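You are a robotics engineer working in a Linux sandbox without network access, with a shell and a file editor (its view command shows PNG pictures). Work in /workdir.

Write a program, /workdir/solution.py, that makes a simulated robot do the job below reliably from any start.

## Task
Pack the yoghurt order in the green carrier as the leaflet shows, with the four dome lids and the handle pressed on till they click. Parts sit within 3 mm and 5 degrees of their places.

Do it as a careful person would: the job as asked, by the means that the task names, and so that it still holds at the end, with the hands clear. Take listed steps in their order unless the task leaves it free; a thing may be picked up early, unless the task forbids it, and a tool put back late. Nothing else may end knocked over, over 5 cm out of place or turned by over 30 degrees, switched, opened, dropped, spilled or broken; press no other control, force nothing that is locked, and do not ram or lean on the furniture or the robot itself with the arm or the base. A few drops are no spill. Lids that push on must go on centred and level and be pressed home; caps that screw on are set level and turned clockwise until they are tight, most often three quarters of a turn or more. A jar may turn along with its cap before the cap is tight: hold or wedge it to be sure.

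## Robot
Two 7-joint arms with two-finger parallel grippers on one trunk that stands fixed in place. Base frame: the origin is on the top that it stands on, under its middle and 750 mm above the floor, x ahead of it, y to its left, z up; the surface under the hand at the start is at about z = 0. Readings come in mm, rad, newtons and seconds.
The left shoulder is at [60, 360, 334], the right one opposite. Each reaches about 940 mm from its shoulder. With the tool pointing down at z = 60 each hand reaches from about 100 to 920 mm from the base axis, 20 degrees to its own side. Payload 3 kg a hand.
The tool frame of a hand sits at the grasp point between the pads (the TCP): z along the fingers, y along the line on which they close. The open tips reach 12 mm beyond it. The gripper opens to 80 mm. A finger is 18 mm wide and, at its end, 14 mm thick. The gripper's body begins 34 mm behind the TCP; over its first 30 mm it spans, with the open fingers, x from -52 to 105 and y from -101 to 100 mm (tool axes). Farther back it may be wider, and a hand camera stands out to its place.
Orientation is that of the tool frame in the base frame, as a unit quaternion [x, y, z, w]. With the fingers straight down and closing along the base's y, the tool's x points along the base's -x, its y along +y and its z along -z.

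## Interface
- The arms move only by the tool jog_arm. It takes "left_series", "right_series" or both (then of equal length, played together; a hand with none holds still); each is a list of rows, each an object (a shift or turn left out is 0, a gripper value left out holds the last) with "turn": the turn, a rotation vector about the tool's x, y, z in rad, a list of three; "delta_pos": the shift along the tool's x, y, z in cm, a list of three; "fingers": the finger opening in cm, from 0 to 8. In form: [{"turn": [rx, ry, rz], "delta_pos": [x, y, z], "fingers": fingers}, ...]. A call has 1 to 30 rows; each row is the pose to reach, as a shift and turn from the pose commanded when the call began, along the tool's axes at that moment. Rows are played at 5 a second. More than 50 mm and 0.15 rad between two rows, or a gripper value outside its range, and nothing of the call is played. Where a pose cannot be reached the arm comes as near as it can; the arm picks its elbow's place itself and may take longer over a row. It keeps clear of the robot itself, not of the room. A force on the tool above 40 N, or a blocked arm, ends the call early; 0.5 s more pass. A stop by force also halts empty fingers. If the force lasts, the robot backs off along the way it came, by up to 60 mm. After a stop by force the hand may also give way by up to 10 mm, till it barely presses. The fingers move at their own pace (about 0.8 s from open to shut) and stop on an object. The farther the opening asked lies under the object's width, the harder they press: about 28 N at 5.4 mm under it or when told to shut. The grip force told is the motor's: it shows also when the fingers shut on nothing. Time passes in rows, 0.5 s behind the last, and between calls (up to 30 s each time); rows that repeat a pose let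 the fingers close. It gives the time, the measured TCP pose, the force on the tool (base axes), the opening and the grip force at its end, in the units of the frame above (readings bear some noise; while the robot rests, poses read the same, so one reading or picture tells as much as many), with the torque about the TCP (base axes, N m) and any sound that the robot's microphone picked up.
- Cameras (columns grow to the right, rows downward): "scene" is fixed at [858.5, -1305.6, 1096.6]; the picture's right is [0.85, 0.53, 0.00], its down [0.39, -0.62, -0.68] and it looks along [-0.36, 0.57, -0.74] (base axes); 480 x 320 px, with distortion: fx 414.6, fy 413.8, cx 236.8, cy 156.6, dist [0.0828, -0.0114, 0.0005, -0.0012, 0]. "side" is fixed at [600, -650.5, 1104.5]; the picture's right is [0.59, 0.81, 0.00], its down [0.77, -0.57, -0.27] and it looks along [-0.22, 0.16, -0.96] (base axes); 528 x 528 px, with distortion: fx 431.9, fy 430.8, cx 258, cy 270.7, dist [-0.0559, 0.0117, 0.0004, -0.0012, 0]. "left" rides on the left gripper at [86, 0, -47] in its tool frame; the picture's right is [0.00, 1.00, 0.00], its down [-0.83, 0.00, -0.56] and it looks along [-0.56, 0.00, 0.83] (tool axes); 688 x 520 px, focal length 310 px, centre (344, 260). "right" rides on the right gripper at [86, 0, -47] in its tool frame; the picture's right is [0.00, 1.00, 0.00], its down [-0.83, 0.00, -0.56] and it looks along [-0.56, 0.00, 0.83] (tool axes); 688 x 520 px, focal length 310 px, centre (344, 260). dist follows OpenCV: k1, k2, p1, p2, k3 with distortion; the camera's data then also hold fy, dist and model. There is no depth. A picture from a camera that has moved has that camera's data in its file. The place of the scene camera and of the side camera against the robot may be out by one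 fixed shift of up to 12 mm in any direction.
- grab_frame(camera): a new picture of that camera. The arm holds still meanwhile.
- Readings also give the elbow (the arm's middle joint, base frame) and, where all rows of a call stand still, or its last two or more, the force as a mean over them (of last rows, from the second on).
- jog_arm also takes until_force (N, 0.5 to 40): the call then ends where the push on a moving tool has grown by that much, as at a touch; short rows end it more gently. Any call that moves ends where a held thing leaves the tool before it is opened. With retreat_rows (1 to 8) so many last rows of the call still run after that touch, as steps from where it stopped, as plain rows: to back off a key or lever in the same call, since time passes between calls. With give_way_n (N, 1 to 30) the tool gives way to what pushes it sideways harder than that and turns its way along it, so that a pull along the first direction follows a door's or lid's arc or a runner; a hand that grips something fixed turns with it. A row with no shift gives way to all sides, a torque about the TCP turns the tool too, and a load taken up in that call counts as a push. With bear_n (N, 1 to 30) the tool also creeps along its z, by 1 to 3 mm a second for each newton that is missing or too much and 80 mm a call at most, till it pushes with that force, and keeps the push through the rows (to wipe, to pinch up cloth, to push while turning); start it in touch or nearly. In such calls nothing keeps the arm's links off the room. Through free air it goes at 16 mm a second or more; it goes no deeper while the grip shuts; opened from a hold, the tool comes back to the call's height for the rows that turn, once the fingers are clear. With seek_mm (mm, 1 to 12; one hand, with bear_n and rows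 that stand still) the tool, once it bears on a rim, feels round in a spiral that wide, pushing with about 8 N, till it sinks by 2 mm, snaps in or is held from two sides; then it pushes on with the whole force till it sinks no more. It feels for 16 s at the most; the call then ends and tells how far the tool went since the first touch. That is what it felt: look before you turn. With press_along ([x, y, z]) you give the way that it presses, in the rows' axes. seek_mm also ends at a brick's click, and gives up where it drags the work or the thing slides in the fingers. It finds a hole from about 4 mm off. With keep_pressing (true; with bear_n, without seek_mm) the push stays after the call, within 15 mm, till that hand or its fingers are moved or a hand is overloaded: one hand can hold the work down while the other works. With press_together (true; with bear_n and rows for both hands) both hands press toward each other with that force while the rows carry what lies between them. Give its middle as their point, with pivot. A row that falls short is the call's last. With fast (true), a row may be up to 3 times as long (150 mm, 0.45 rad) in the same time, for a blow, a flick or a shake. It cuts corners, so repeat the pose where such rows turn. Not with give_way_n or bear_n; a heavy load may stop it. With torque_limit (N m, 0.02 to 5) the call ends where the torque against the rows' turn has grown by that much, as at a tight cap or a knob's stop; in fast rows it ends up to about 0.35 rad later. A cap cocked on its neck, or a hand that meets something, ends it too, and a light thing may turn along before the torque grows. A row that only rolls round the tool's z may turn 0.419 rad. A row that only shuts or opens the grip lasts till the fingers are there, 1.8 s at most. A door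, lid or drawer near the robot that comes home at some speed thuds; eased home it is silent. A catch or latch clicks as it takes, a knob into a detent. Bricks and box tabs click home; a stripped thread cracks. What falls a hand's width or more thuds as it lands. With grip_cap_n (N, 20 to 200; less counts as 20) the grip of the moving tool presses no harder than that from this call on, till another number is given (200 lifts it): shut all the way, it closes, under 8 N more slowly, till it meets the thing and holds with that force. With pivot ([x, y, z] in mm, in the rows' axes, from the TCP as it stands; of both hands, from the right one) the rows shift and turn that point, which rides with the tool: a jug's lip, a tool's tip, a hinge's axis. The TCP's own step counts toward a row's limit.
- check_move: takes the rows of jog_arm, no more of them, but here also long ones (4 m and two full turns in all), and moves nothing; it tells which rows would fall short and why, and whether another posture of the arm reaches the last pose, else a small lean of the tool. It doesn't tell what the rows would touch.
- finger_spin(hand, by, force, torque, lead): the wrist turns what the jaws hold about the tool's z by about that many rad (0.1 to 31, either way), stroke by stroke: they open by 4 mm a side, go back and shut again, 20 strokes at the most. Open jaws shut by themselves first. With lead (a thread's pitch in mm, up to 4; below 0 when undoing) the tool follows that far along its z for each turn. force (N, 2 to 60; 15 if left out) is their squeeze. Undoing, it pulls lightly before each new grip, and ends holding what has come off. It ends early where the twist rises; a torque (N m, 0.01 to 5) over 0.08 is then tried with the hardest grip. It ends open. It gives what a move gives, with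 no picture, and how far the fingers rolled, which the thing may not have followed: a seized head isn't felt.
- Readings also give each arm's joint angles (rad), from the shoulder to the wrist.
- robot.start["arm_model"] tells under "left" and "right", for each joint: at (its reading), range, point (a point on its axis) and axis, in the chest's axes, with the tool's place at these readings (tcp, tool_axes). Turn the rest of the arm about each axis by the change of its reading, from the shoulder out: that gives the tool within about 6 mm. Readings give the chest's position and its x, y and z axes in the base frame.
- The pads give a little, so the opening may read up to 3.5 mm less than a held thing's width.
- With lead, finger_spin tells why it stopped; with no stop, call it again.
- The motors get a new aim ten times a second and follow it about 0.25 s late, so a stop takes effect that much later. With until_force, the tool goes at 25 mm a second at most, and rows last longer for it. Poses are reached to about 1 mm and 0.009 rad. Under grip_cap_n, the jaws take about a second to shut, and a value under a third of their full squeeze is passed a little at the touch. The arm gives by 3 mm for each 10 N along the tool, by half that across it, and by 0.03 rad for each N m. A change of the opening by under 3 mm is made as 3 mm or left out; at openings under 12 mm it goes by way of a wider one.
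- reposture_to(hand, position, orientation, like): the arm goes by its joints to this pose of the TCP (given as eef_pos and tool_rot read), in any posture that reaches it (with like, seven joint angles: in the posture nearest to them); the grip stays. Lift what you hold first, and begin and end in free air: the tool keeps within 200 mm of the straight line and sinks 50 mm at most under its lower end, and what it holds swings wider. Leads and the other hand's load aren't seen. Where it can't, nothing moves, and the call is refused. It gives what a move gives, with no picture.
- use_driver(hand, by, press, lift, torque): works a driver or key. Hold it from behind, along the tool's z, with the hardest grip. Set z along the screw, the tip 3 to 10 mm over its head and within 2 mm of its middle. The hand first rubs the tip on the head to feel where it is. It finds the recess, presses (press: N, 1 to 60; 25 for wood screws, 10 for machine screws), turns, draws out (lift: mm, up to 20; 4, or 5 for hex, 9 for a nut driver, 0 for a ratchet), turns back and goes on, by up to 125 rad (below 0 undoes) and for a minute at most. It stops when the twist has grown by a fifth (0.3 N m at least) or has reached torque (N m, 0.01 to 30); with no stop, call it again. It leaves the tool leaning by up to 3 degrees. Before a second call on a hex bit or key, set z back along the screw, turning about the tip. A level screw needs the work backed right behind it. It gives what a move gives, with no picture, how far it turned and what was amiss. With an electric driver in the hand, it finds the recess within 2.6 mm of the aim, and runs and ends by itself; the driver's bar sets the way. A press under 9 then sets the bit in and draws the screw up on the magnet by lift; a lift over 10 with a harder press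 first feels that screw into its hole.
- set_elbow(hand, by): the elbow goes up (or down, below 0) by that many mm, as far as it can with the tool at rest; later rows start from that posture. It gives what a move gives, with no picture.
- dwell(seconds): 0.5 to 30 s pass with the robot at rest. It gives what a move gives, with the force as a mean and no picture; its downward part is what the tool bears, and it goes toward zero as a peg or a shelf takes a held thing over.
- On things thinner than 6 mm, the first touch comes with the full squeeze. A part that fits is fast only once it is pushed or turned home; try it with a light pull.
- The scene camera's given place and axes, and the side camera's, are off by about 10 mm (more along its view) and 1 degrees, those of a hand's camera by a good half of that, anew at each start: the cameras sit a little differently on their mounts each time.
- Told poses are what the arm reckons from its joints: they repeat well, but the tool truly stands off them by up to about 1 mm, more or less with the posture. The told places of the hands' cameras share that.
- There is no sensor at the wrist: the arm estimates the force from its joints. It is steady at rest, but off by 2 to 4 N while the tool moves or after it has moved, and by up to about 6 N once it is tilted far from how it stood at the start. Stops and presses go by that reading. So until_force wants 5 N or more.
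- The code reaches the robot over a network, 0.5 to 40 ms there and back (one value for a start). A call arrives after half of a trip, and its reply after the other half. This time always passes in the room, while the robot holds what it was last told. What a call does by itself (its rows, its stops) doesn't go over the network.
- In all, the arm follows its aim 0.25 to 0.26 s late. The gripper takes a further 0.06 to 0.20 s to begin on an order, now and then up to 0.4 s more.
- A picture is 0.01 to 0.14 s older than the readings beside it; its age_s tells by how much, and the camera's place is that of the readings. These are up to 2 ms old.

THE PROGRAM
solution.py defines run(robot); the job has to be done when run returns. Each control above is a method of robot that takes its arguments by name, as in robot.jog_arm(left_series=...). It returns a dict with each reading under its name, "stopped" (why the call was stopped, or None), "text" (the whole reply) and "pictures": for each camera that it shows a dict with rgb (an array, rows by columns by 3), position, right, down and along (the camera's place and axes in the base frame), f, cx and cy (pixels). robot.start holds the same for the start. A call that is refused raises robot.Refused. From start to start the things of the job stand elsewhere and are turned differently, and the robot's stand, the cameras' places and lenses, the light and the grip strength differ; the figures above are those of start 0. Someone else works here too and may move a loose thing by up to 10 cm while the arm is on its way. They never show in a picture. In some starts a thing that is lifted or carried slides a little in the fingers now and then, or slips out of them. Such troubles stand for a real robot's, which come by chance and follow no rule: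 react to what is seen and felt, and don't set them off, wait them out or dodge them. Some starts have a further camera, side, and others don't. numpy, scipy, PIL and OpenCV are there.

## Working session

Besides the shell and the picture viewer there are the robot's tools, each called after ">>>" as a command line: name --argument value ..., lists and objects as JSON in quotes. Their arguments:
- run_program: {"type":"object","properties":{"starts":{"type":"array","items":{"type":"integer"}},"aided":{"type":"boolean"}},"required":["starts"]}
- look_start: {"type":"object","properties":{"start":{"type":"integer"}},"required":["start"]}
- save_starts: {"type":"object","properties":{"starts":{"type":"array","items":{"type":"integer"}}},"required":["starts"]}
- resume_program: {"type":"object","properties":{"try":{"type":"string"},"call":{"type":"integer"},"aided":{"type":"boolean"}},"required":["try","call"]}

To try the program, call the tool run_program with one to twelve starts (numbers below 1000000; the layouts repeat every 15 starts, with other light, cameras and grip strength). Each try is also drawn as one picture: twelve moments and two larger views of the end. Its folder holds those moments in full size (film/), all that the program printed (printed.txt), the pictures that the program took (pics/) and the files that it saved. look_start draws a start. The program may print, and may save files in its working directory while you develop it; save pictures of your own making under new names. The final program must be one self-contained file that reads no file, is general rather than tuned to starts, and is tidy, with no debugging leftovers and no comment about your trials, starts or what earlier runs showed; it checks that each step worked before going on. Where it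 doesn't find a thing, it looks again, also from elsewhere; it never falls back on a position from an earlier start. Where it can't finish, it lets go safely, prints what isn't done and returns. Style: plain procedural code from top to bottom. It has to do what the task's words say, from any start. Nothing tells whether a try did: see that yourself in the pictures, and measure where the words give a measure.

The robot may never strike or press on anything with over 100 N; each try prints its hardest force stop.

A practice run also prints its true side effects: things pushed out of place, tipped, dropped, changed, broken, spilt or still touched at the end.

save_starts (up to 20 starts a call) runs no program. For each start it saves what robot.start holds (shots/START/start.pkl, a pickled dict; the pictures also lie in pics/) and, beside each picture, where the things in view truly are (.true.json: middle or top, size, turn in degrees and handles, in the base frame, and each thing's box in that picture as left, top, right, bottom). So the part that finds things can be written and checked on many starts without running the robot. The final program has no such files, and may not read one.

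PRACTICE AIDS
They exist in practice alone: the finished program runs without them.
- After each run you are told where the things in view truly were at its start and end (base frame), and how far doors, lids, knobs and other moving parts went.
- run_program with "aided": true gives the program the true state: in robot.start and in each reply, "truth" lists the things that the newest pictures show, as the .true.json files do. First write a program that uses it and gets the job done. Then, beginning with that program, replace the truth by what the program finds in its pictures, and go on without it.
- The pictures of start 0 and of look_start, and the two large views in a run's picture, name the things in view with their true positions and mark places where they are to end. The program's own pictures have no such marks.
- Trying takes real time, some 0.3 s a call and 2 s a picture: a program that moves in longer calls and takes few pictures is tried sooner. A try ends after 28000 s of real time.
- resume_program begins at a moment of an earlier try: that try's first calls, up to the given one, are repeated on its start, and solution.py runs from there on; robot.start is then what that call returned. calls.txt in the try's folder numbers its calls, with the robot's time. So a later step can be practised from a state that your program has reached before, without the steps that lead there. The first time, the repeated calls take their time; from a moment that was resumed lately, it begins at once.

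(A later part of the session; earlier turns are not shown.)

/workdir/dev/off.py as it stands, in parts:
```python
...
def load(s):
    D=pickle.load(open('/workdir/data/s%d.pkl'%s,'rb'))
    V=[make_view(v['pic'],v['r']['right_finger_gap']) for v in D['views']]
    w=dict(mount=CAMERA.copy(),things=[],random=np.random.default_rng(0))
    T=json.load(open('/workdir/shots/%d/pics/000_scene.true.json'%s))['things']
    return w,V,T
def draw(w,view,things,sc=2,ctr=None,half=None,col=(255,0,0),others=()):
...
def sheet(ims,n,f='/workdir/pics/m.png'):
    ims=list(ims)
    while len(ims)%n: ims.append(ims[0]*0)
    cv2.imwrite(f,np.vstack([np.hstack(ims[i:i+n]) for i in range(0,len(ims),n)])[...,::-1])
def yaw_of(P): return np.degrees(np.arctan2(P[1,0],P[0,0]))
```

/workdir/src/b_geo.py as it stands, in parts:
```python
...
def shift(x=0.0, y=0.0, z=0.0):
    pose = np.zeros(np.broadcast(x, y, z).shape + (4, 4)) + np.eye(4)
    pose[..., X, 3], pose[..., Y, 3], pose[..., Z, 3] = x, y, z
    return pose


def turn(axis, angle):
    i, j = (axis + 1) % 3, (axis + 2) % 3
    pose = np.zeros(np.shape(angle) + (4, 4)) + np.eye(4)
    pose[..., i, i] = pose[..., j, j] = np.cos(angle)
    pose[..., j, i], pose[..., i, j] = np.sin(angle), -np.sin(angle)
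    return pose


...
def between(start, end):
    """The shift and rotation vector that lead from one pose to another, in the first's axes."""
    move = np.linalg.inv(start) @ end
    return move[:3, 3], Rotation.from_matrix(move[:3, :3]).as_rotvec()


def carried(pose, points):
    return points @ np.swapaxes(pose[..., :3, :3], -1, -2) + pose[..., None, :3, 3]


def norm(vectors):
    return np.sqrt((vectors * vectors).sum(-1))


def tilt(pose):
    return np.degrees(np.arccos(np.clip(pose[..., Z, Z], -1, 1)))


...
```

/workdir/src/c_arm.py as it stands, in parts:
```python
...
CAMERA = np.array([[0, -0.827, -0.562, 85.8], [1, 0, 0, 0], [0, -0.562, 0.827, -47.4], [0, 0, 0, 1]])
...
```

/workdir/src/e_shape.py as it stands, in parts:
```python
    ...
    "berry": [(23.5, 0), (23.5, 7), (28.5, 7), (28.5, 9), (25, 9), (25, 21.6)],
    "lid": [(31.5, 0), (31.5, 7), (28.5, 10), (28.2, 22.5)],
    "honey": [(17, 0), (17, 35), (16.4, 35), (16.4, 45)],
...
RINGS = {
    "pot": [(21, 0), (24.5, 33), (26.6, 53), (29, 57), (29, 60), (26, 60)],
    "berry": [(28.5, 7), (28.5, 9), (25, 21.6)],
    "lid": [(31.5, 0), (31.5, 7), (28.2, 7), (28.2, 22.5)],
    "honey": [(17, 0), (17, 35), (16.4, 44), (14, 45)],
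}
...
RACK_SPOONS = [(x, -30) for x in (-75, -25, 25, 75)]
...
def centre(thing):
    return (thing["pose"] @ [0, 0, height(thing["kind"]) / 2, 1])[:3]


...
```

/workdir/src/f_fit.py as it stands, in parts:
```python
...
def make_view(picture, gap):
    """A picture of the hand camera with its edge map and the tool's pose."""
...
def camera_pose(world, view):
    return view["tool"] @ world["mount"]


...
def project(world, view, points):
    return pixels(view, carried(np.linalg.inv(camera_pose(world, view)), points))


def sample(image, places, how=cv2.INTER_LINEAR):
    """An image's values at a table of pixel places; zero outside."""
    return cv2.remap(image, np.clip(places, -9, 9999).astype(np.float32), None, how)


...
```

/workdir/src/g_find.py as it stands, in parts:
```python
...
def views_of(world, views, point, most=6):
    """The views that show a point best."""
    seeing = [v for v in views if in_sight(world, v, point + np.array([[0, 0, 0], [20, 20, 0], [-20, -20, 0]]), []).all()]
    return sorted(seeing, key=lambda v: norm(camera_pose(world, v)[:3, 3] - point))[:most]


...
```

```bash
cd /workdir; cat dev/off.py dev/t5.py dev/t6.py dev/sv.py dev/survey.py; cat truth_all.txt | head -40
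```

```text
import pickle,time,sys,json,glob
for f in sorted(glob.glob('/workdir/src/[a-y]_*.py')): exec(compile(open(f).read(),f,'exec'))
np.set_printoptions(precision=2,suppress=True,linewidth=200)
cv2.setNumThreads(1)
def load(s):
    D=pickle.load(open('/workdir/data/s%d.pkl'%s,'rb'))
    V=[make_view(v['pic'],v['r']['right_finger_gap']) for v in D['views']]
    w=dict(mount=CAMERA.copy(),things=[],random=np.random.default_rng(0))
    T=json.load(open('/workdir/shots/%d/pics/000_scene.true.json'%s))['things']
    return w,V,T
def draw(w,view,things,sc=2,ctr=None,half=None,col=(255,0,0),others=()):
    rgb=(255*(view['rgb']/255.)**0.75).astype('uint8')
    if ctr is None: M=np.array([[sc,0,0],[0,sc,0.]]);size=(int(688*sc),int(520*sc))
    else:
        u=project(w,view,np.array([ctr],float))[0];M=np.array([[sc,0,half*sc-u[0]*sc],[0,sc,half*sc-u[1]*sc]]);size=(int(2*half*sc),)*2
    im=cv2.warpAffine(rgb,M,size,flags=cv2.INTER_CUBIC)
    for t in things:
        P=carried(t['pose'],edges(t['kind'],(np.linalg.inv(t['pose'])@camera_pose(w,view))[:3,3])[0])
        P=P[in_sight(w,view,P,[o for o in others if o is not t])]
        if len(P)==0: continue
        for u in project(w,view,P):
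            u=M@np.r_[u,1]
            if np.abs(u).max()<5000: cv2.circle(im,(int(round(u[0]*16)),int(round(u[1]*16))),12,col,-1,cv2.LINE_AA,4)
    return im
def sheet(ims,n,f='/workdir/pics/m.png'):
    ims=list(ims)
    while len(ims)%n: ims.append(ims[0]*0)
    cv2.imwrite(f,np.vstack([np.hstack(ims[i:i+n]) for i in range(0,len(ims),n)])[...,::-1])
def yaw_of(P): return np.degrees(np.arctan2(P[1,0],P[0,0]))
exec(open('dev/off.py').read())
out={}
for s in range(15):
    w,V,T=load(s);t0=time.time()
    c=rough_carrier(w,V[:8]);t1=time.time()
    tr=[t for t in T if 'carrier' in t['name']][0]
    e=lambda c:np.r_[c['pose'][:3,3]-[*tr['centre'][:2],8],(yaw_of(c['pose'])-tr['yaw']+90)%180-90]
    e0=e(c)
    c=fit(w,c,V[8:9],[8,8,6,0,0,2]);e1=e(c);s1=c['score']
    for k in (1,.3):
        c=fit(w,c,V[2:],np.array([6,6,3,0,0,1])*k,mount_spread=np.array([4,4,4,.5,.5,.5])*k)
    a,b=between(CAMERA,w['mount'])
    print(s,e0,'%.2f'%s1,e(c),'%.2f %d'%(c['score'],c['points']),a,np.degrees(b),'%.1f %.1f'%(t1-t0,time.time()-t1))
    out[s]=(w['mount'],c)
pickle.dump(out,open('data/cal.pkl','wb'))
exec(open('dev/off.py').read())
cal=pickle.load(open('data/cal.pkl','rb'))
NAME={'pot':'yoghurt pot','berry':'berry tub','granola':'granola tub','honey':'honey portion','lid':'dome lid'}
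for s in map(int,sys.argv[1:]):
    w,V,T=load(s);w['mount'],c=cal[s];w['things']=[c];t0=time.time()
    for kind in ('pot','honey','berry','granola','lid'):
        R=[]
        for g in standing_guesses(w,V,kind):
            t=dict(kind=kind,pose=g);vs=views_of(w,V,centre(t))
            if len(vs)<2 or colour_share(w,t,vs)<.15: continue
            t=fit(w,t,vs,[4,4,3,9,9,0]);t['col']=colour_share(w,t,vs);R.append(t)
        if kind in('pot','honey'):
          for G in lying_guesses(w,V,kind):
            t=dict(kind=kind,pose=G[0]);vs=views_of(w,V,centre(t),4)
            if len(vs)<2 or any(r['score']*r['col']>.3 and norm(centre(r)-centre(t))<45 for r in R): continue
            L=[]
            for g in G:
                t=fit(w,dict(kind=kind,pose=g),vs,[6,6,4,10,10,12]);t['col']=colour_share(w,t,vs);L.append(t)
            L.sort(key=lambda t:-t['score']*t['col']);L[0]['ly']=L[1]['score'];R.append(L[0])
        R.sort(key=lambda t:-t['score']*t['col'])
        txt=''
        for t in R[:{'pot':6,'lid':8}.get(kind,4)]:
            tr=min(T,key=lambda a:norm(centre(t)-a['centre']));d=centre(t)-tr['centre']
            txt+=' | %s%.2f c%.2f '%('L' if 'ly' in t else '',t['score'],t['col'])+('e%.1f z%.1f t%d/%d'%(norm(d[:2]),d[2],tilt(t['pose']),tr['tilt']) if norm(d)<12 and tr['name']==NAME[kind] else '%s %d,%d,%d t%d'%(tr['name'][:5] if norm(d)<20 else '',*centre(t),tilt(t['pose'])))
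        print(s,kind,txt)
    print('%.1f s'%(time.time()-t0))
import sys,pickle,numpy as np,cv2
ims=[]
for a in sys.argv[3:]:
    s,*ks=a.split(':');D=pickle.load(open('data/s%s.pkl'%s,'rb'))['views']
    for k in (map(int,ks[0].split(',')) if ks else range(len(D))):
        im=cv2.resize(D[k]['pic']['rgb'],None,fx=float(sys.argv[2]),fy=float(sys.argv[2]),interpolation=cv2.INTER_AREA);cv2.putText(im,'%s:%d'%(s,k),(4,16),0,.55,(255,255,0),2);ims.append(im)
n=int(sys.argv[1])
while len(ims)%n: ims.append(ims[0]*0)
cv2.imwrite('pics/m.png',np.vstack([np.hstack(ims[i:i+n]) for i in range(0,len(ims),n)])[...,::-1])
import pickle,time
def moving_boxes(world): return hand_boxes(80)
def view_pose(target,dist,yaw,lean,row=0.12):
    R=pointing_down(yaw,lean)
    return shift(*target)@R@shift(*-(CAMERA@[0,-row*dist,dist,1])[:3])
def run(robot):
    np.set_printoptions(precision=2,suppress=True,linewidth=200)
    w=dict(robot=robot,reading=robot.start,clicks=0,floor=160,cloud=np.zeros((1,3)),random=np.random.default_rng(0))
    w['tree']=cKDTree(w['cloud']);w['aim']=tool_pose(w)
    print(park_left_arm(w))
    import os
    if w['aim'][2,3]<320: glide(w,shift(z=330-w['aim'][2,3])@w['aim'])
    out=[];truth={}
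    def look(*a):
        t0=time.time()
        T=view_pose(*a)
        q,c=best_posture(w,T[None],np.array(w['reading']['right_joint angles']))
        if q is None or c==np.inf: print('no posture',a,T[:3,3]);return
        ok=travel(w,q)
        r=robot.grab_frame(camera='right')
        if not ok: print("travel failed",a)
        out.append(dict(pic=r['pictures']['right'],truth=r.get('truth'),r={k:v for k,v in w['reading'].items() if k not in('pictures','truth')},aim=T))
    for a in [((330,-830,20),380,-45,28),((200,-760,20),380,-25,48),((400,-680,20),370,-25,30),((200,-560,20),380,-10,50),((400,-480,20),370,-10,30),((400,-280,20),370,10,30),((280,-190,20),370,5,48),((430,-90,20),370,30,30)]:
        look(*a)
    C=[t for t in robot.start['truth'] if 'carrier' in t['name']][0]['centre'];C=(C[0],C[1],42)
    for a in [(C,290,0,34),(C,290,70,25),(C,290,-80,25),(C,310,170,-8),(C,300,-20,55)]:
        look(*a)
    pickle.dump(dict(views=out,start={k:v for k,v in robot.start.items() if k!='pictures'}),open('survey.pkl','wb'))
==  0 [559.5, -32.0, 321.0] [353.2, -507.8, 353.1] [-0.001, 1.0, 0.0, 0.0] [('scene', 414.6), ('right', 309.6), ('left', 309.6), ('side', 431.9)] [-0.0, -0.0, 333.9]
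   berry tub [549, -423, 19] 169.0 0 [8.0, 30.0] 
   berry tub [528, -175, 19] -81.0 0 [8.0, 30.0] 
   birch spoon [320, -285, 62] 90.0 0 [12.0, 112.0] 
   birch spoon [320, -235, 62] 90.0 0 [12.0, 112.0] 
   birch spoon [320, -185, 62] 90.0 0 [12.0, 112.0] 
   birch spoon [320, -135, 62] 90.0 0 [12.0, 112.0] 
   dome lid [570, -689, 19] 67.0 14 [-2.0, 40.0] 
   granola tub [582, -78, 16] 133.0 13 [-4.0, 35.0] 
   granola tub [421, -271, 19] -105.0 0 [8.0, 30.0] 
   honey portion [454, -119, 31] -180.0 0 [8.0, 53.0] 
   honey portion [524, -351, 31] -13.0 0 [8.0, 53.0] 
   pot carrier [363, -453, 25] 180.0 0 [8.0, 42.0] 
   yoghurt pot [239, -776, 38] -170.0 0 [8.0, 68.0] 
   yoghurt pot [251, -619, 38] -94.0 0 [8.0, 68.0] 
   yoghurt pot [361, -673, 38] 96.0 0 [8.0, 68.0] 
   yoghurt pot [404, -824, 38] -175.0 0 [8.0, 68.0] 
==  1 [554.3, -80.7, 297.2] [433.3, -513.3, 333.7] [0.0, 1.0, -0.001, 0.0] [('scene', 325.3), ('right', 309.6), ('left', 309.6), ('side', 621.6)] [0.0, 0.1, 333.9]
   berry tub [378, -301, 19] -59.0 0 [8.0, 30.0] 
   berry tub [367, -134, 19] -80.0 0 [8.0, 30.0] 
   birch spoon [296, -299, 62] 94.0 0 [12.0, 112.0] 
   birch spoon [292, -249, 62] 94.0 0 [12.0, 112.0] 
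   birch spoon [289, -199, 62] 94.0 0 [12.0, 112.0] 
   birch spoon [285, -149, 62] 94.0 0 [12.0, 112.0] 
   dome lid [566, -503, 18] 105.0 12 [-1.0, 37.0] 
   granola tub [537, -374, 19] -107.0 0 [8.0, 30.0] 
   granola tub [373, -57, 16] -172.0 13 [-2.0, 33.0] 
   honey portion [403, -213, 31] 135.0 0 [8.0, 53.0] 
   honey portion [499, -96, 31] 88.0 0 [8.0, 53.0] 
   pot carrier [361, -510, 25] 94.0 0 [8.0, 42.0] 
   yoghurt pot [132, -495, 30] -123.0 0 [0.0, 60.0] 
   yoghurt pot [243, -794, 38] 176.0 0 [8.0, 68.0] 
   yoghurt pot [380, -709, 38] 94.0 0 [8.0, 68.0] 
   yoghurt pot [386, -804, 38] 94.0 0 [8.0, 68.0] 
==  2 [564.2, -96.4, 259.3] [375.2, -481.3, 322.7] [0.0, 1.0, 0.0, 0.0] [('scene', 308.6), ('right', 309.6), ('left', 309.6), ('side', 377.3)] [-0.1, 0.0, 334.2]
   berry tub [504, -236, 19] 112.0 0 [8.0, 30.0] 
   berry tub [355, -94, 19] -119.0 0 [8.0, 30.0] 
   birch spoon [266, -212, 62] 93.0 0 [12.0, 112.0] 
   birch spoon [263, -162, 62] 93.0 0 [12.0, 112.0] 
   birch spoon [261, -112, 62] 93.0 0 [12.0, 112.0] 
```

View /workdir/start0/pics/000_side.png

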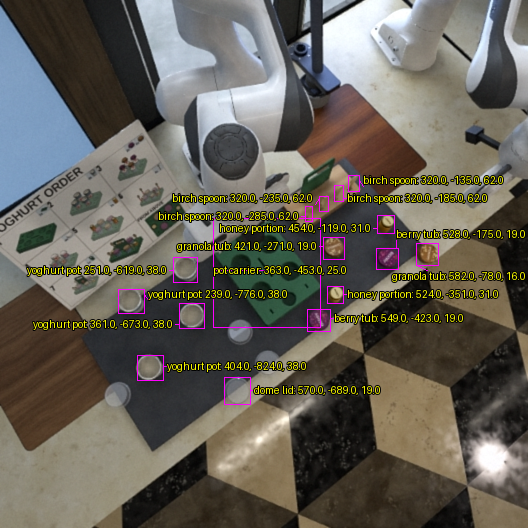

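```bash
cd /workdir; python3 dev/sv.py 3 0.8 0:0,1,2,3,4,5,6,7,8
```

```text
(no output)
```

View /workdir/pics/m.png

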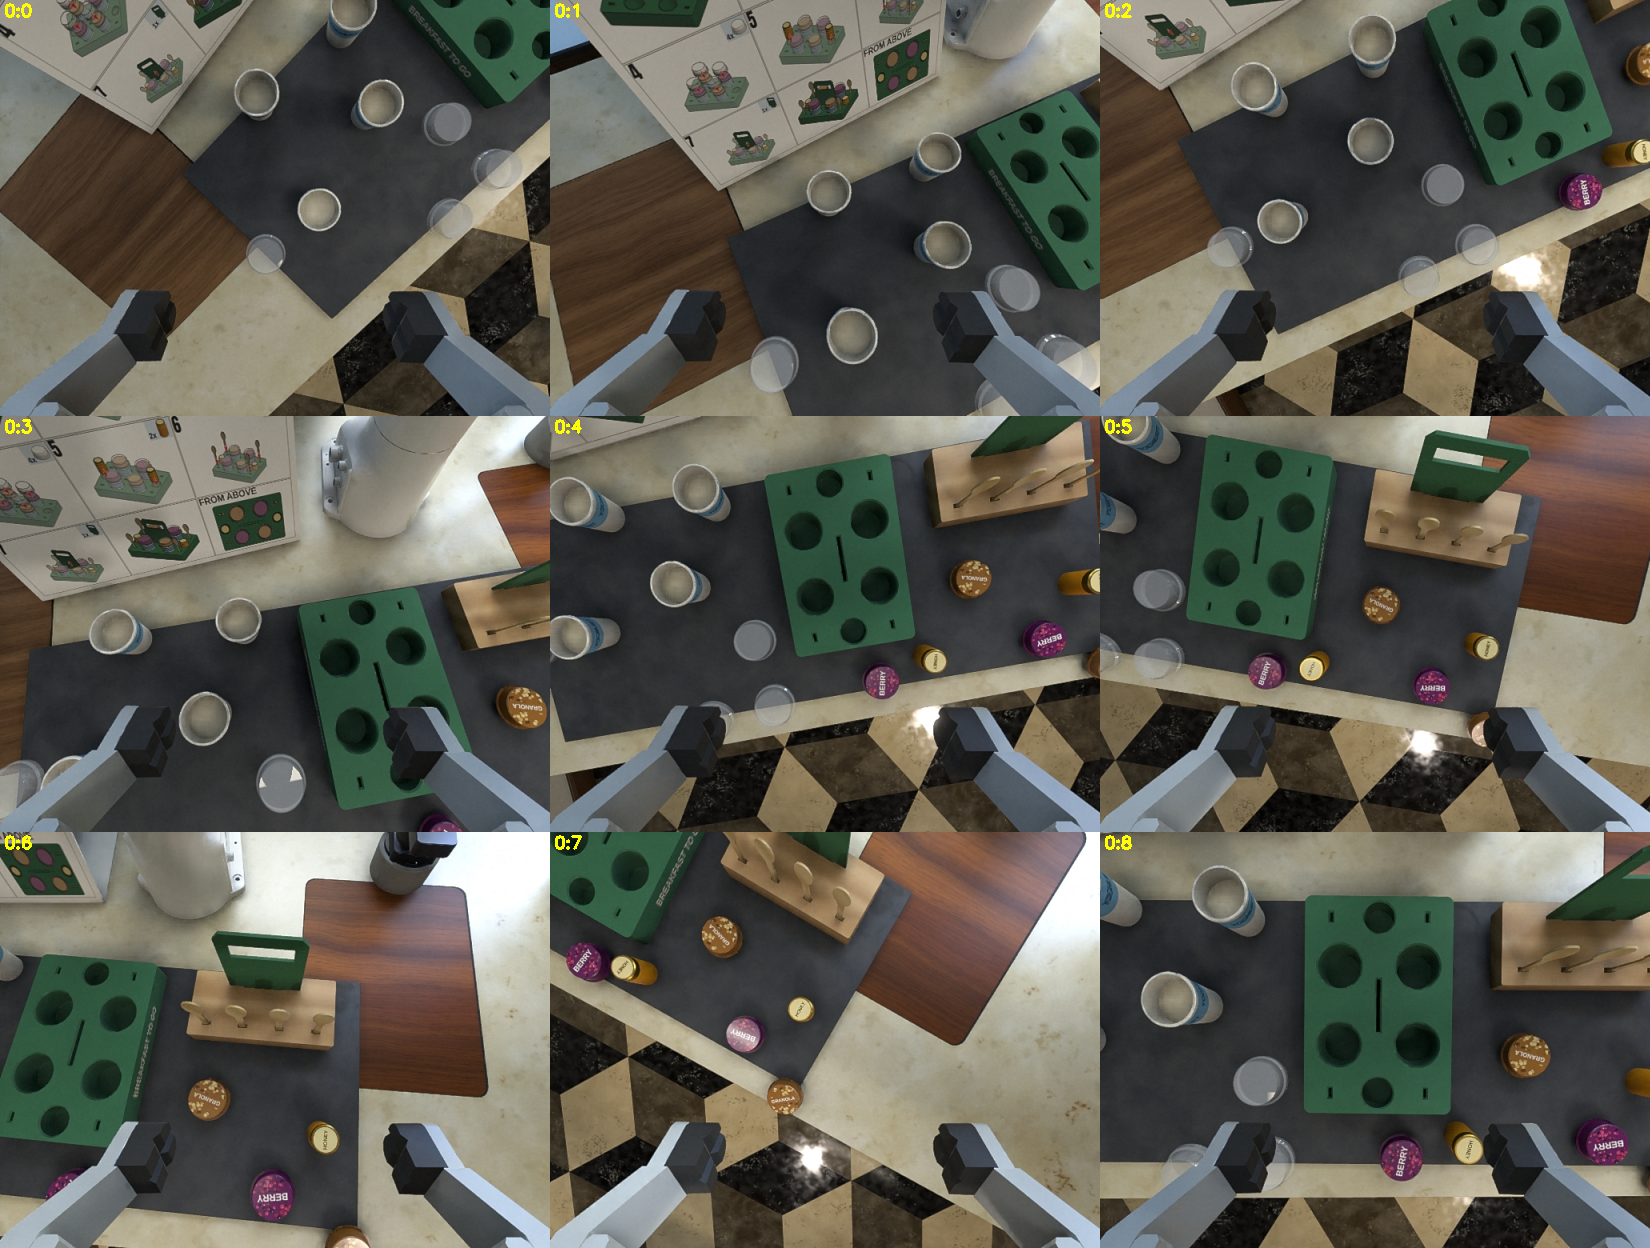

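```bash
cd /workdir; cat dev/e2.py dev/e3.py; python3 -c "
import pickle
d=pickle.load(open('runs/003_start0/v00.pkl','rb'));print(type(d),list(d.keys()))
d=pickle.load(open('runs/004_start0/lidR.pkl','rb'));print(type(d),list(d.keys()))
"; ls runs/003_start0 runs/004_start0
```

```text
def run(robot):
    upd(robot.start)
    h='right'
    go(robot,'left',[500,350,350])
    k=0
    C=[363,-453,42]
    for tg,dist,yaw,phi in [(C,260,0,34),(C,260,60,34),(C,260,-60,34),(C,230,-100,15),(C,230,100,15),(C,200,170,0),(C,220,0,10),(C,300,-30,50),
        ([408,-498,42],150,0,34),([463,-453,42],140,0,34),([463,-453,42],140,90,10),
        ([404,-824,40],150,-90,-10),([404,-824,40],170,0,34),([483,-590,20],150,-45,-15),([483,-590,20],150,-30,34),
        ([421,-271,20],150,170,-15),([421,-271,20],150,60,34),([524,-351,30],150,-140,-15),([300,-210,80],220,170,-15),([300,-210,80],220,120,-10),([300,-210,80],220,60,25)]:
        p,R=campose(tg,dist,yaw,phi,220)
        p0,R0=pose(h)
        if p0[2]<200: go(robot,h,[p0[0],p0[1],200])
        if travel(robot,[p[0],p[1],max(p[2],200)],R) is None: continue
        if p[2]<200: go(robot,h,p,R)
        snap(robot,h,'v%02d'%k);k+=1
    print(S['r']['text'])
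def run(robot):
    upd(robot.start)
    h='right'
    go(robot,'left',[500,150,300]);go(robot,'left',[500,20,200],down(90,90))
    R=down(178,0)
    def show(nm,R=R):
        travel(robot,[500,-150,270],R);snap(robot,'left',nm+'L');snap(robot,'right',nm+'R')
    def pick(x,y,z,op,R=R,cap=20):
        travel(robot,[x,y,200],R);go(robot,h,[x,y,z+40],R,f=op);go(robot,h,[x,y,z],R,step=15)
        grip(robot,0,grip_cap_n=cap);go(robot,h,[x,y,200],R);say(S['r'])
    def place(x,y,z0,z1,op,R=R,F=6):
        travel(robot,[x,y,200],R);go(robot,h,[x,y,z0],R);go(robot,h,[x,y,z0],R);say(S['r'])
        say(go(robot,h,[x,y,z1],R,step=3,until_force=F))
        say(upd(robot.dwell(seconds=.5)))
        if op:
            grip(robot,op);go(robot,h,[x,y,200],R)
    travel(robot,[500,-250,250],R);snap(robot,'left','handL0')
    travel(robot,[500,-220,250],down(90,0));snap(robot,'left','handL1')
    pick(404.2,-823.8,56,80);show('pot');place(408.5,-408,100,50,75)
    pick(524.1,-350.4,45,50);show('honey');place(464.2,-453.3,85,40,48)
    pick(421.4,-270.8,25,75);show('tub');place(408.5,-408,100,70,65)
    pick(455.5,-598,22,80);show('lid');place(408.5,-408,115,70,0,F=8)
    for F in (10,15,20,30):
        p,_=pose(h);say(go(robot,h,p-[0,0,10],R,step=1,until_force=F))
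    grip(robot,75);go(robot,h,[408,-408,200],R)
    travel(robot,[480,-400,160],R);snap(robot,'right','stack0')
    travel(robot,[450,-280,130],down(-120,-15));snap(robot,'right','stack1')
    go(robot,h,[450,-280,220])
    pick(320,-184.6,94,32,down(178,-5));show('spoon',down(178,-5));show('spoon2',down(90,-5));place(464,-508.2,130,90,32,down(178,-5))
    pick(260,-209.6,140,30,down(90,0));
    travel(robot,[500,-220,300],down(178,0));snap(robot,'left','handleL0');snap(robot,'right','handleR')
    travel(robot,[500,-220,300],down(90,0));snap(robot,'left','handleL1')
    R=down(89.7,0)
    travel(robot,[363.3,-452.7,200],R);say(go(robot,h,[363.3,-452.7,135],R,step=3,until_force=6))
    for F in (10,15,20,30):
        p,_=pose(h);say(go(robot,h,p-[0,0,10],R,step=1,until_force=F))
    grip(robot,30);go(robot,h,[363.3,-452.7,220],R)
    travel(robot,[480,-400,220],down(178,0));snap(robot,'right','end')
<class 'dict'> ['pic', 'truth', 'r']
<class 'dict'> ['pic', 'truth', 'r']
runs/003_start0:
calls.txt
film
film.png
pics
printed.txt
solution.py
v00.pkl
v00.png
v01.pkl
v01.png
v02.pkl
v02.png
v03.pkl
v03.png
v04.pkl
v04.png
v05.pkl
v05.png
v06.pkl
v06.png
v07.pkl
v07.png
v08.pkl
v08.png
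v09.pkl
v09.png
v10.pkl
v10.png
v11.pkl
v11.png
v12.pkl
v12.png
v13.pkl
v13.png
v14.pkl
v14.png
v15.pkl
v15.png
v16.pkl
v16.png
v17.pkl
v17.png
v18.pkl
v18.png
v19.pkl
v19.png
v20.pkl
v20.png

runs/004_start0:
calls.txt
end.pkl
end.png
film
film.png
handL0.pkl
handL0.png
handL1.pkl
handL1.png
handleL0.pkl
handleL0.png
handleL1.pkl
handleL1.png
handleR.pkl
handleR.png
honeyL.pkl
honeyL.png
honeyR.pkl
honeyR.png
lidL.pkl
lidL.png
lidR.pkl
lidR.png
pics
potL.pkl
potL.png
potR.pkl
potR.png
printed.txt
solution.py
spoon2L.pkl
spoon2L.png
spoon2R.pkl
spoon2R.png
spoonL.pkl
spoonL.png
spoonR.pkl
spoonR.png
stack0.pkl
stack0.png
stack1.pkl
stack1.png
tubL.pkl
tubL.png
tubR.pkl
tubR.png
```

```bash
cd /workdir; cat >> dev/off.py <<'EOF'
def pk(f):
    d=pickle.load(open(f,'rb'));return make_view(d['pic'],d['r']['right_finger_gap'])
EOF
cat > dev/t7.py <<'EOF'
exec(open('dev/off.py').read())
cal=pickle.load(open('data/cal.pkl','rb'))
w,V,T=load(0);w['mount'],c=cal[0]
C=[pk('runs/003_start0/v%02d.pkl'%k) for k in range(21)]
for k in (1,.3): c=fit(w,c,V[2:]+C[:11],np.array([6,6,3,0,0,1])*k*.3,mount_spread=np.array([4,4,4,.5,.5,.5])*k*.3)
print(c['pose'][:3,3],c['score'],between(CAMERA,w['mount']))
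pickle.dump((w['mount'],c),open('data/cal0.pkl','wb'))
t=dict(kind='lid',pose=shift(455.5,-598,8))
vs=views_of(w,V+C,centre(t),9)
t=fit(w,t,vs,[3,3,0,0,0,0]);print(t)
ims=[]
for v in vs[:6]:
    d=norm(camera_pose(w,v)[:3,3]-centre(t));h=310*45/d
    ims+=[cv2.resize(draw(w,v,x,200/h,centre(t),h),(400,400)) for x in ([],[t])]
sheet(ims,4)
EOF
python3 dev/t7.py
```

```text
[ 363.24 -452.69    7.71] 0.7730121469305788 (array([-1.46,  1.79,  5.14]), array([-0.01, -0.  , -0.  ]))
{'kind': 'lid', 'pose': array([[   1. ,    0. ,    0. ,  456.2],
       [   0. ,    1. ,    0. , -599.4],
       [   0. ,    0. ,    1. ,    8. ],
       [   0. ,    0. ,    0. ,    1. ]]), 'score': np.float64(0.44527644034417174), 'points': 1359}
```

View /workdir/pics/m.png

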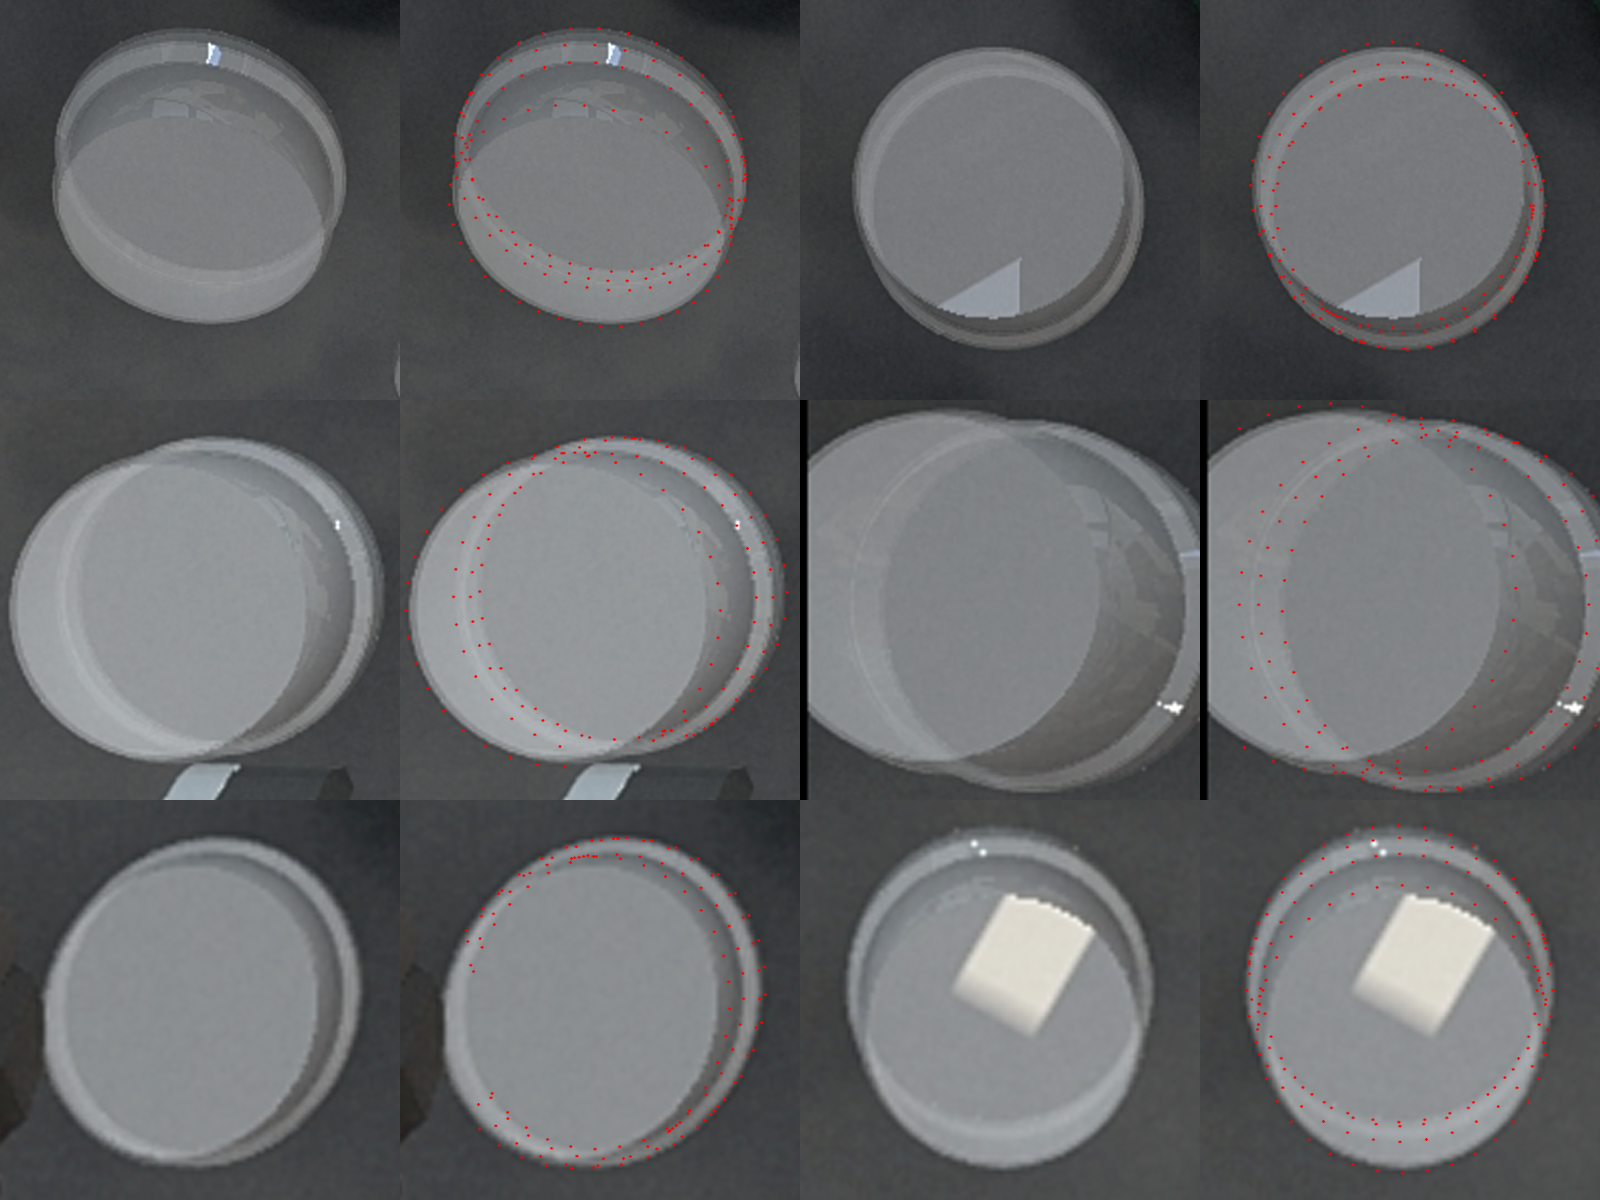

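```bash
cd /workdir; cat > dev/t8.py <<'EOF'
exec(open('dev/off.py').read())
w,V,T=load(0);w['mount'],c=pickle.load(open('data/cal0.pkl','rb'))
C=[pk('runs/003_start0/v%02d.pkl'%k) for k in range(21)]
def rz(w,t,vs,R,Zs,side=0):
    out=np.zeros((len(Zs),len(R)));n=0
    a=np.arange(48)*2*np.pi/48
    for v in vs:
        eye=(np.linalg.inv(t['pose'])@camera_pose(w,v))[:3,3]
        m=np.ones(48,bool) if side==0 else side*(np.cos(a)*eye[0]+np.sin(a)*eye[1])>0
        aa=a[m]
        P=np.stack(np.broadcast_arrays(R[None,:,None]*np.cos(aa),R[None,:,None]*np.sin(aa),Zs[:,None,None]),-1).reshape(-1,len(aa),3)
        W=np.c_[-np.sin(aa),np.cos(aa),0*aa]
        u=project(w,v,carried(t['pose'],P));nn=(project(w,v,carried(t['pose'],P+W/10))-u)@[[0,1],[-1,0]];nn/=norm(nn)[...,None]
        def en(o):
            T_=sample(v['tensor'],u+o*nn,cv2.INTER_CUBIC);x,y=nn[...,0],nn[...,1]
            return x*x*T_[...,0]+2*x*y*T_[...,1]+y*y*T_[...,2],np.maximum(T_[...,0]+T_[...,2],0)
        e,tot=en(0);pkk=(e>en(.8)[0])&(e>en(-.8)[0])
        s=np.maximum(4*e-3*tot,0)/(tot+6)*pkk*sample(v['free'],u,cv2.INTER_NEAREST)
        out+=s.mean(1).reshape(out.shape);n+=1
    return out/n
def show(m,R,Zs,sc):
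    im=cv2.applyColorMap(np.clip(m[::-1]*300,0,255).astype('uint8'),cv2.COLORMAP_INFERNO)[...,::-1]
    im=cv2.resize(im,None,fx=sc,fy=sc,interpolation=cv2.INTER_NEAREST).copy()
    top=(m>=cv2.dilate(m.astype('f'),np.ones((7,7)))-1e-6)&(m>.3)
    print([(round(float(R[j]),1),round(float(Zs[i]),1),round(float(m[i,j]),2)) for i,j in zip(*np.nonzero(top))])
    return im
if __name__=='__main__':
  ims=[]
  RINGS['lid']=[(30.8,7),(27.6,21.8),(27.8,7)]
  for kind,p,R,Zs in (('lid',(456.2,-599.4),np.arange(22,35,.2),np.arange(-3,27,.2)),('granola',(421.4,-270.8),np.arange(19,32,.2),np.arange(-3,27,.2))):
    t=dict(kind=kind,pose=shift(*p,8))
    vs=views_of(w,V+C,centre(t),12)
    t=fit(w,t,vs,[2,2,0,0,0,0]);print(kind,t['pose'][:3,3],t['score'])
    ims+=[show(rz(w,t,vs,R,Zs,s),R,Zs,4) for s in (0,1,-1)]
  sheet(ims,6)
EOF
python3 dev/t8.py
```

```text
lid [ 456.05 -599.09    8.  ] 0.4310368331845368
[(31.2, 1.0, 0.32), (31.4, 6.8, 0.48), (28.4, 8.4, 0.38), (26.4, 24.2, 0.4)]
[(30.6, 0.0, 0.37), (31.0, 0.8, 0.37), (31.4, 6.8, 0.62), (28.4, 8.4, 0.64), (26.2, 23.2, 0.41)]
[(32.6, -1.0, 0.38), (31.6, 6.6, 0.35), (27.2, 22.8, 0.55)]
granola [ 421.29 -270.66    8.  ] 0.5667170949549682
[(28.4, 9.2, 0.4), (25.2, 21.2, 0.48)]
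[(28.4, 9.2, 0.61), (25.4, 9.4, 0.45), (24.4, 19.8, 0.46), (25.2, 21.2, 0.46)]
[(24.6, 22.2, 0.55)]
```

View /workdir/pics/m.png

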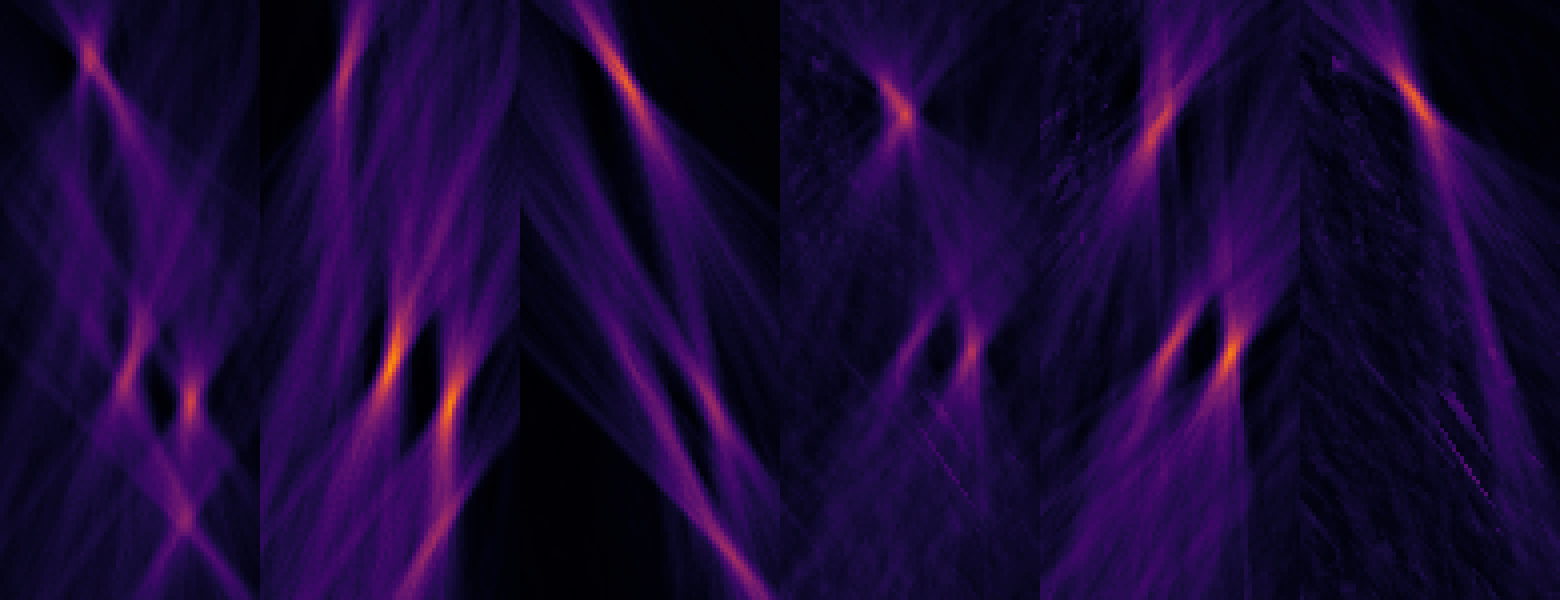

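```bash
cd /workdir; grep "dome lid" truth_all.txt; cat > dev/t9.py <<'EOF'
__name__='x'
exec(open('dev/t8.py').read())
ims=[]
RINGS['lid']=[(31.2,1.0),(31.4,6.8),(28.4,8.4),(26.4,24.2)];PROFILES['lid']=[(31.4,0),(31.4,7),(28.4,8.4),(26.4,24.2)]
for kind,p,R,Zs in (('lid',(456.2,-599.4),np.arange(22,35,.2),np.arange(-3,64,.2)),('pot',(404.2,-823.8),np.arange(18,31,.2),np.arange(-3,64,.2)),('honey',(524.1,-350.4),np.arange(8,21,.2),np.arange(-3,64,.2))):
    t=dict(kind=kind,pose=shift(*p,8))
    vs=views_of(w,V+C,centre(t),12)
    t=fit(w,t,vs,[2,2,0,0,0,0]);print(kind,t['pose'][:3,3],t['score'])
    t2=fit(w,t,vs,[2,2,2,3,3,0]);print(kind,t2['pose'][:3,3],tilt(t2['pose']),t2['score'])
    ims+=[show(rz(w,t,vs,R,Zs,s),R,Zs,3) for s in (0,1,-1)]
sheet(ims,9)
EOF
python3 dev/t9.py
```

```text
   dome lid [570, -689, 19] 67.0 14 [-2.0, 40.0] 
   dome lid [566, -503, 18] 105.0 12 [-1.0, 37.0] 
   dome lid [472, -617, 20] 93.0 0 [8.0, 31.0] 
   dome lid [525, -534, 18] -67.0 12 [-2.0, 37.0] 
   dome lid [524, -667, 18] 70.0 12 [-2.0, 38.0] 
   dome lid [515, -657, 20] -62.0 0 [8.0, 31.0] 
   dome lid [487, -638, 20] 99.0 0 [8.0, 31.0] 
   dome lid [527, -634, 20] -167.0 0 [8.0, 31.0] 
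   dome lid [443, -744, 20] 46.0 0 [8.0, 31.0] 
   dome lid [527, -561, 17] 36.0 11 [-3.0, 37.0] 
   dome lid [484, -653, 20] -4.0 0 [8.0, 31.0] 
   dome lid [546, -521, 20] -9.0 0 [8.0, 31.0] 
   dome lid [513, -650, 20] -139.0 0 [8.0, 31.0] 
   dome lid [469, -464, 20] -121.0 0 [8.0, 31.0] 
   dome lid [433, -639, 20] 92.0 0 [8.0, 31.0] 
lid [ 456.08 -599.16    8.  ] 0.5316780398272155
lid [ 456.18 -599.57    7.18] 0.13179553351136494 0.5545293774227606
[(31.2, 0.6, 0.32), (31.4, 6.6, 0.49), (28.4, 8.2, 0.39), (26.4, 24.0, 0.42)]
[(30.2, -1.0, 0.35), (31.0, 0.6, 0.37), (31.4, 6.4, 0.64), (28.6, 9.0, 0.65), (26.2, 23.2, 0.42)]
[(32.4, -0.8, 0.37), (31.6, 6.4, 0.35), (27.2, 22.6, 0.55)]
pot [ 404.26 -823.65    8.  ] 0.707911104807848
pot [ 404.3  -823.91    7.72] 0.2146256010598562 0.716605832320657
[(29.2, 59.4, 0.7), (26.2, 60.0, 0.66)]
[(21.2, 0.8, 0.49), (24.6, 33.2, 0.3), (25.4, 34.4, 0.35), (25.6, 35.2, 0.35), (27.4, 43.2, 0.31), (24.6, 44.2, 0.33), (25.0, 51.6, 0.35), (25.2, 53.8, 0.32), (29.0, 56.8, 0.68), (29.2, 59.4, 0.66), (26.0, 59.8, 0.75), (28.8, 63.0, 0.33)]
[(24.4, 42.6, 0.32), (29.2, 59.4, 0.74), (26.2, 60.0, 0.67), (25.4, 62.4, 0.57)]
honey [ 524.24 -350.37    8.  ] 0.5257776976946987
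honey [ 524.42 -350.1     8.57] 1.1789077712178777 0.5459853377191142
[(14.2, 44.8, 0.36)]
[(17.0, 1.4, 0.55), (10.0, 28.4, 0.38), (10.0, 30.0, 0.35), (16.6, 36.2, 0.48), (16.6, 43.2, 0.33), (17.4, 44.6, 0.33), (14.2, 44.8, 0.41)]
[(11.0, 23.0, 0.42), (10.4, 24.8, 0.3), (10.2, 26.8, 0.39), (14.0, 45.0, 0.35)]
```

View /workdir/pics/m.png

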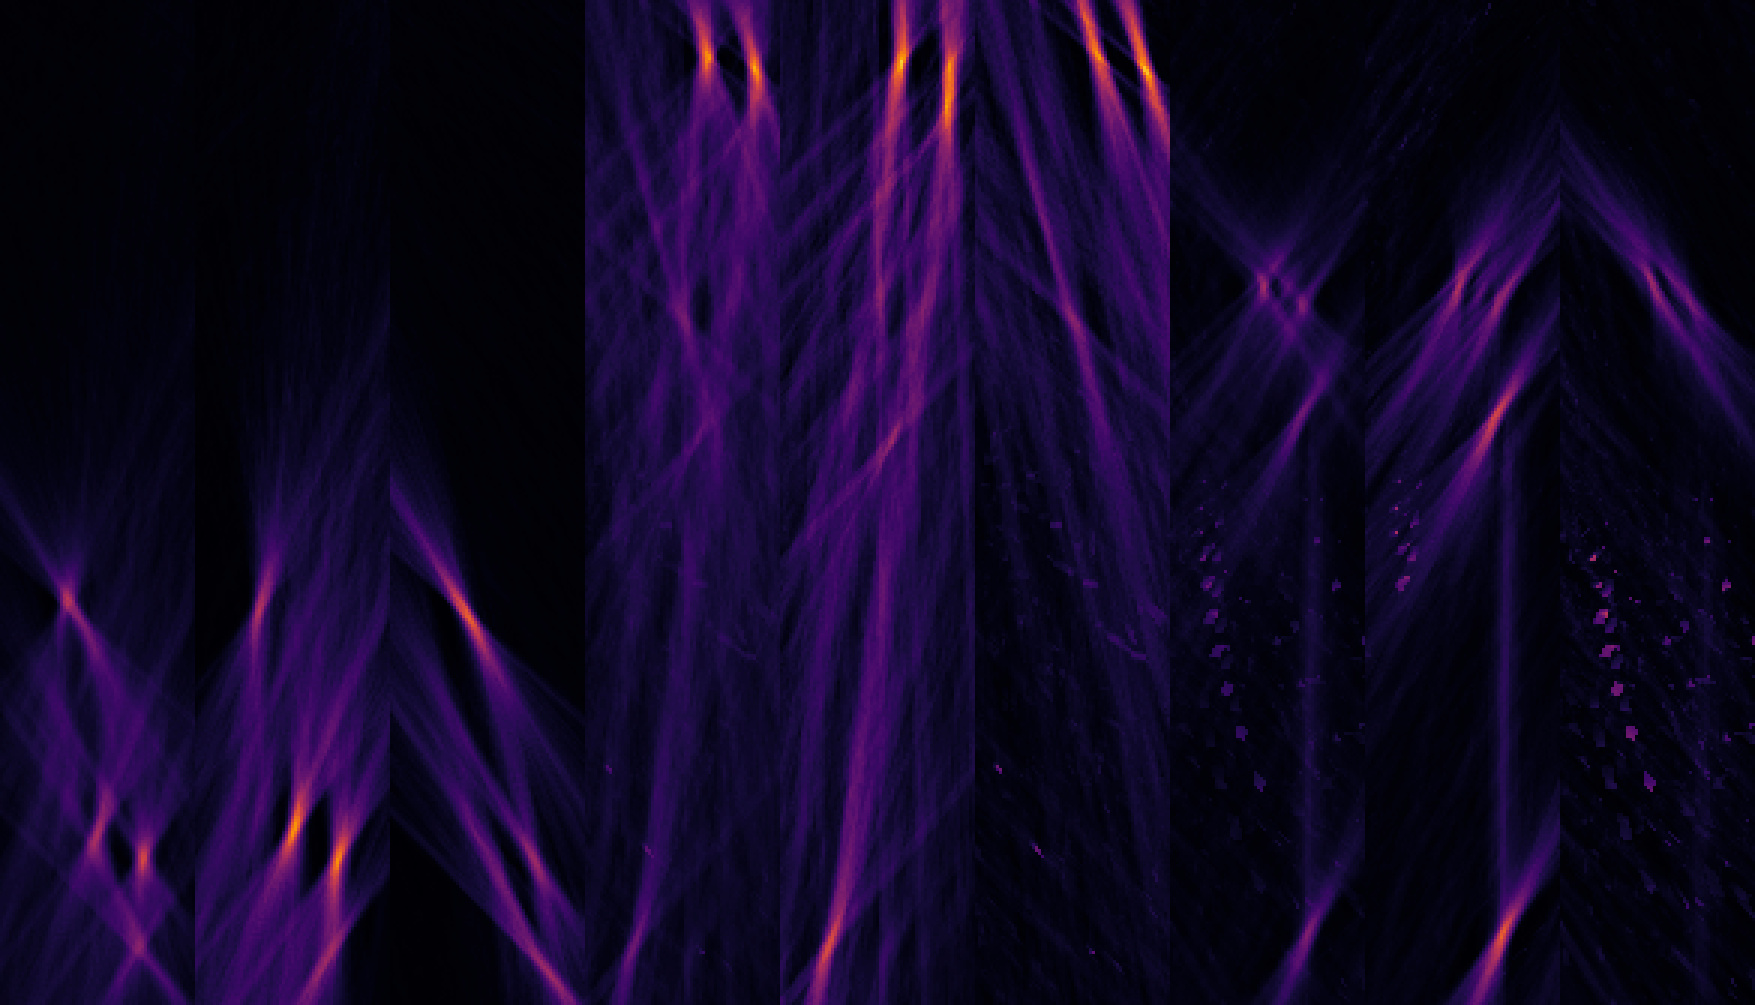

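```bash
cd /workdir; python3 - <<'EOF'
s=open('src/e_shape.py').read()
s=s.replace('''"lid": [(31.5, 0), (31.5, 7), (28.5, 10), (28.2, 22.5)],''','''"lid": [(31.4, 0), (31.4, 6.5), (28.5, 8.4), (26.5, 23.2)],''')
s=s.replace('''    "pot": [(21, 0), (24.5, 33), (26.6, 53), (29, 57), (29, 60), (26, 60)],
    "berry": [(28.5, 7), (28.5, 9), (25, 21.6)],
    "lid": [(31.5, 0), (31.5, 7), (28.2, 7), (28.2, 22.5)],
    "honey": [(17, 0), (17, 35), (16.4, 44), (14, 45)],''','''    "pot": [(21.1, 0.4), (24.7, 33.5), (26.6, 53), (29, 57), (29.1, 59.7), (26.1, 60)],
    "berry": [(28.5, 7), (28.5, 9.2), (25.3, 9.3), (24.9, 21.6)],
    "lid": [(31.2, 0.3), (31.4, 6.4), (28.5, 8.4), (26.5, 23.3)],
    "honey": [(17, 0.9), (16.8, 35.8), (16.6, 43.8), (14.1, 45)],''')
open('src/e_shape.py','w').write(s)
EOF
cat > dev/t10.py <<'EOF'
exec(open('dev/off.py').read())
w,V,T=load(0);w['mount'],c=pickle.load(open('data/cal0.pkl','rb'))
C=[pk('runs/003_start0/v%02d.pkl'%k) for k in range(21)]
r=dict(kind='rack',pose=shift(290,-210,8)@turn(Z,np.pi/2))
vs=V[4:8]+C[18:]
r=fit(w,r,vs,[4,4,2,0,0,2]);print(r['pose'][:3,3],yaw_of(r['pose']),r['score'])
S=[fit(w,dict(kind='spoon',pose=r['pose']@shift(x,y,4)),vs,[2,2,2,2,2,3]) for x,y in RACK_SPOONS]
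H=fit(w,dict(kind='handle',pose=r['pose']@shift(0,30,4)),vs,[2,2,2,2,2,2])
for t in S+[H]: a,b=between(r['pose'],t['pose']);print(t['kind'],a,np.degrees(b),t['score'])
sheet([draw(w,v,[r,H]+S,1.25) for v in C[18:]+[V[6]]],2)
EOF
python3 dev/t10.py
```

```text
[ 290.28 -209.7     8.03] 90.05095831154776 0.6704649593272648
spoon [-74.93 -29.74   4.98] [0.13 0.04 0.2 ] 0.3249079379642798
spoon [-24.82 -29.57   4.88] [ 0.17 -0.06 -0.22] 0.36647221809380975
spoon [ 24.94 -29.76   5.06] [0.09 0.12 0.12] 0.37278164481307574
spoon [ 75.02 -29.71   4.83] [0.17 0.07 0.18] 0.4019092562713218
handle [ 0.27 30.58  3.44] [0.1  0.07 0.31] 0.5624198182524665
```

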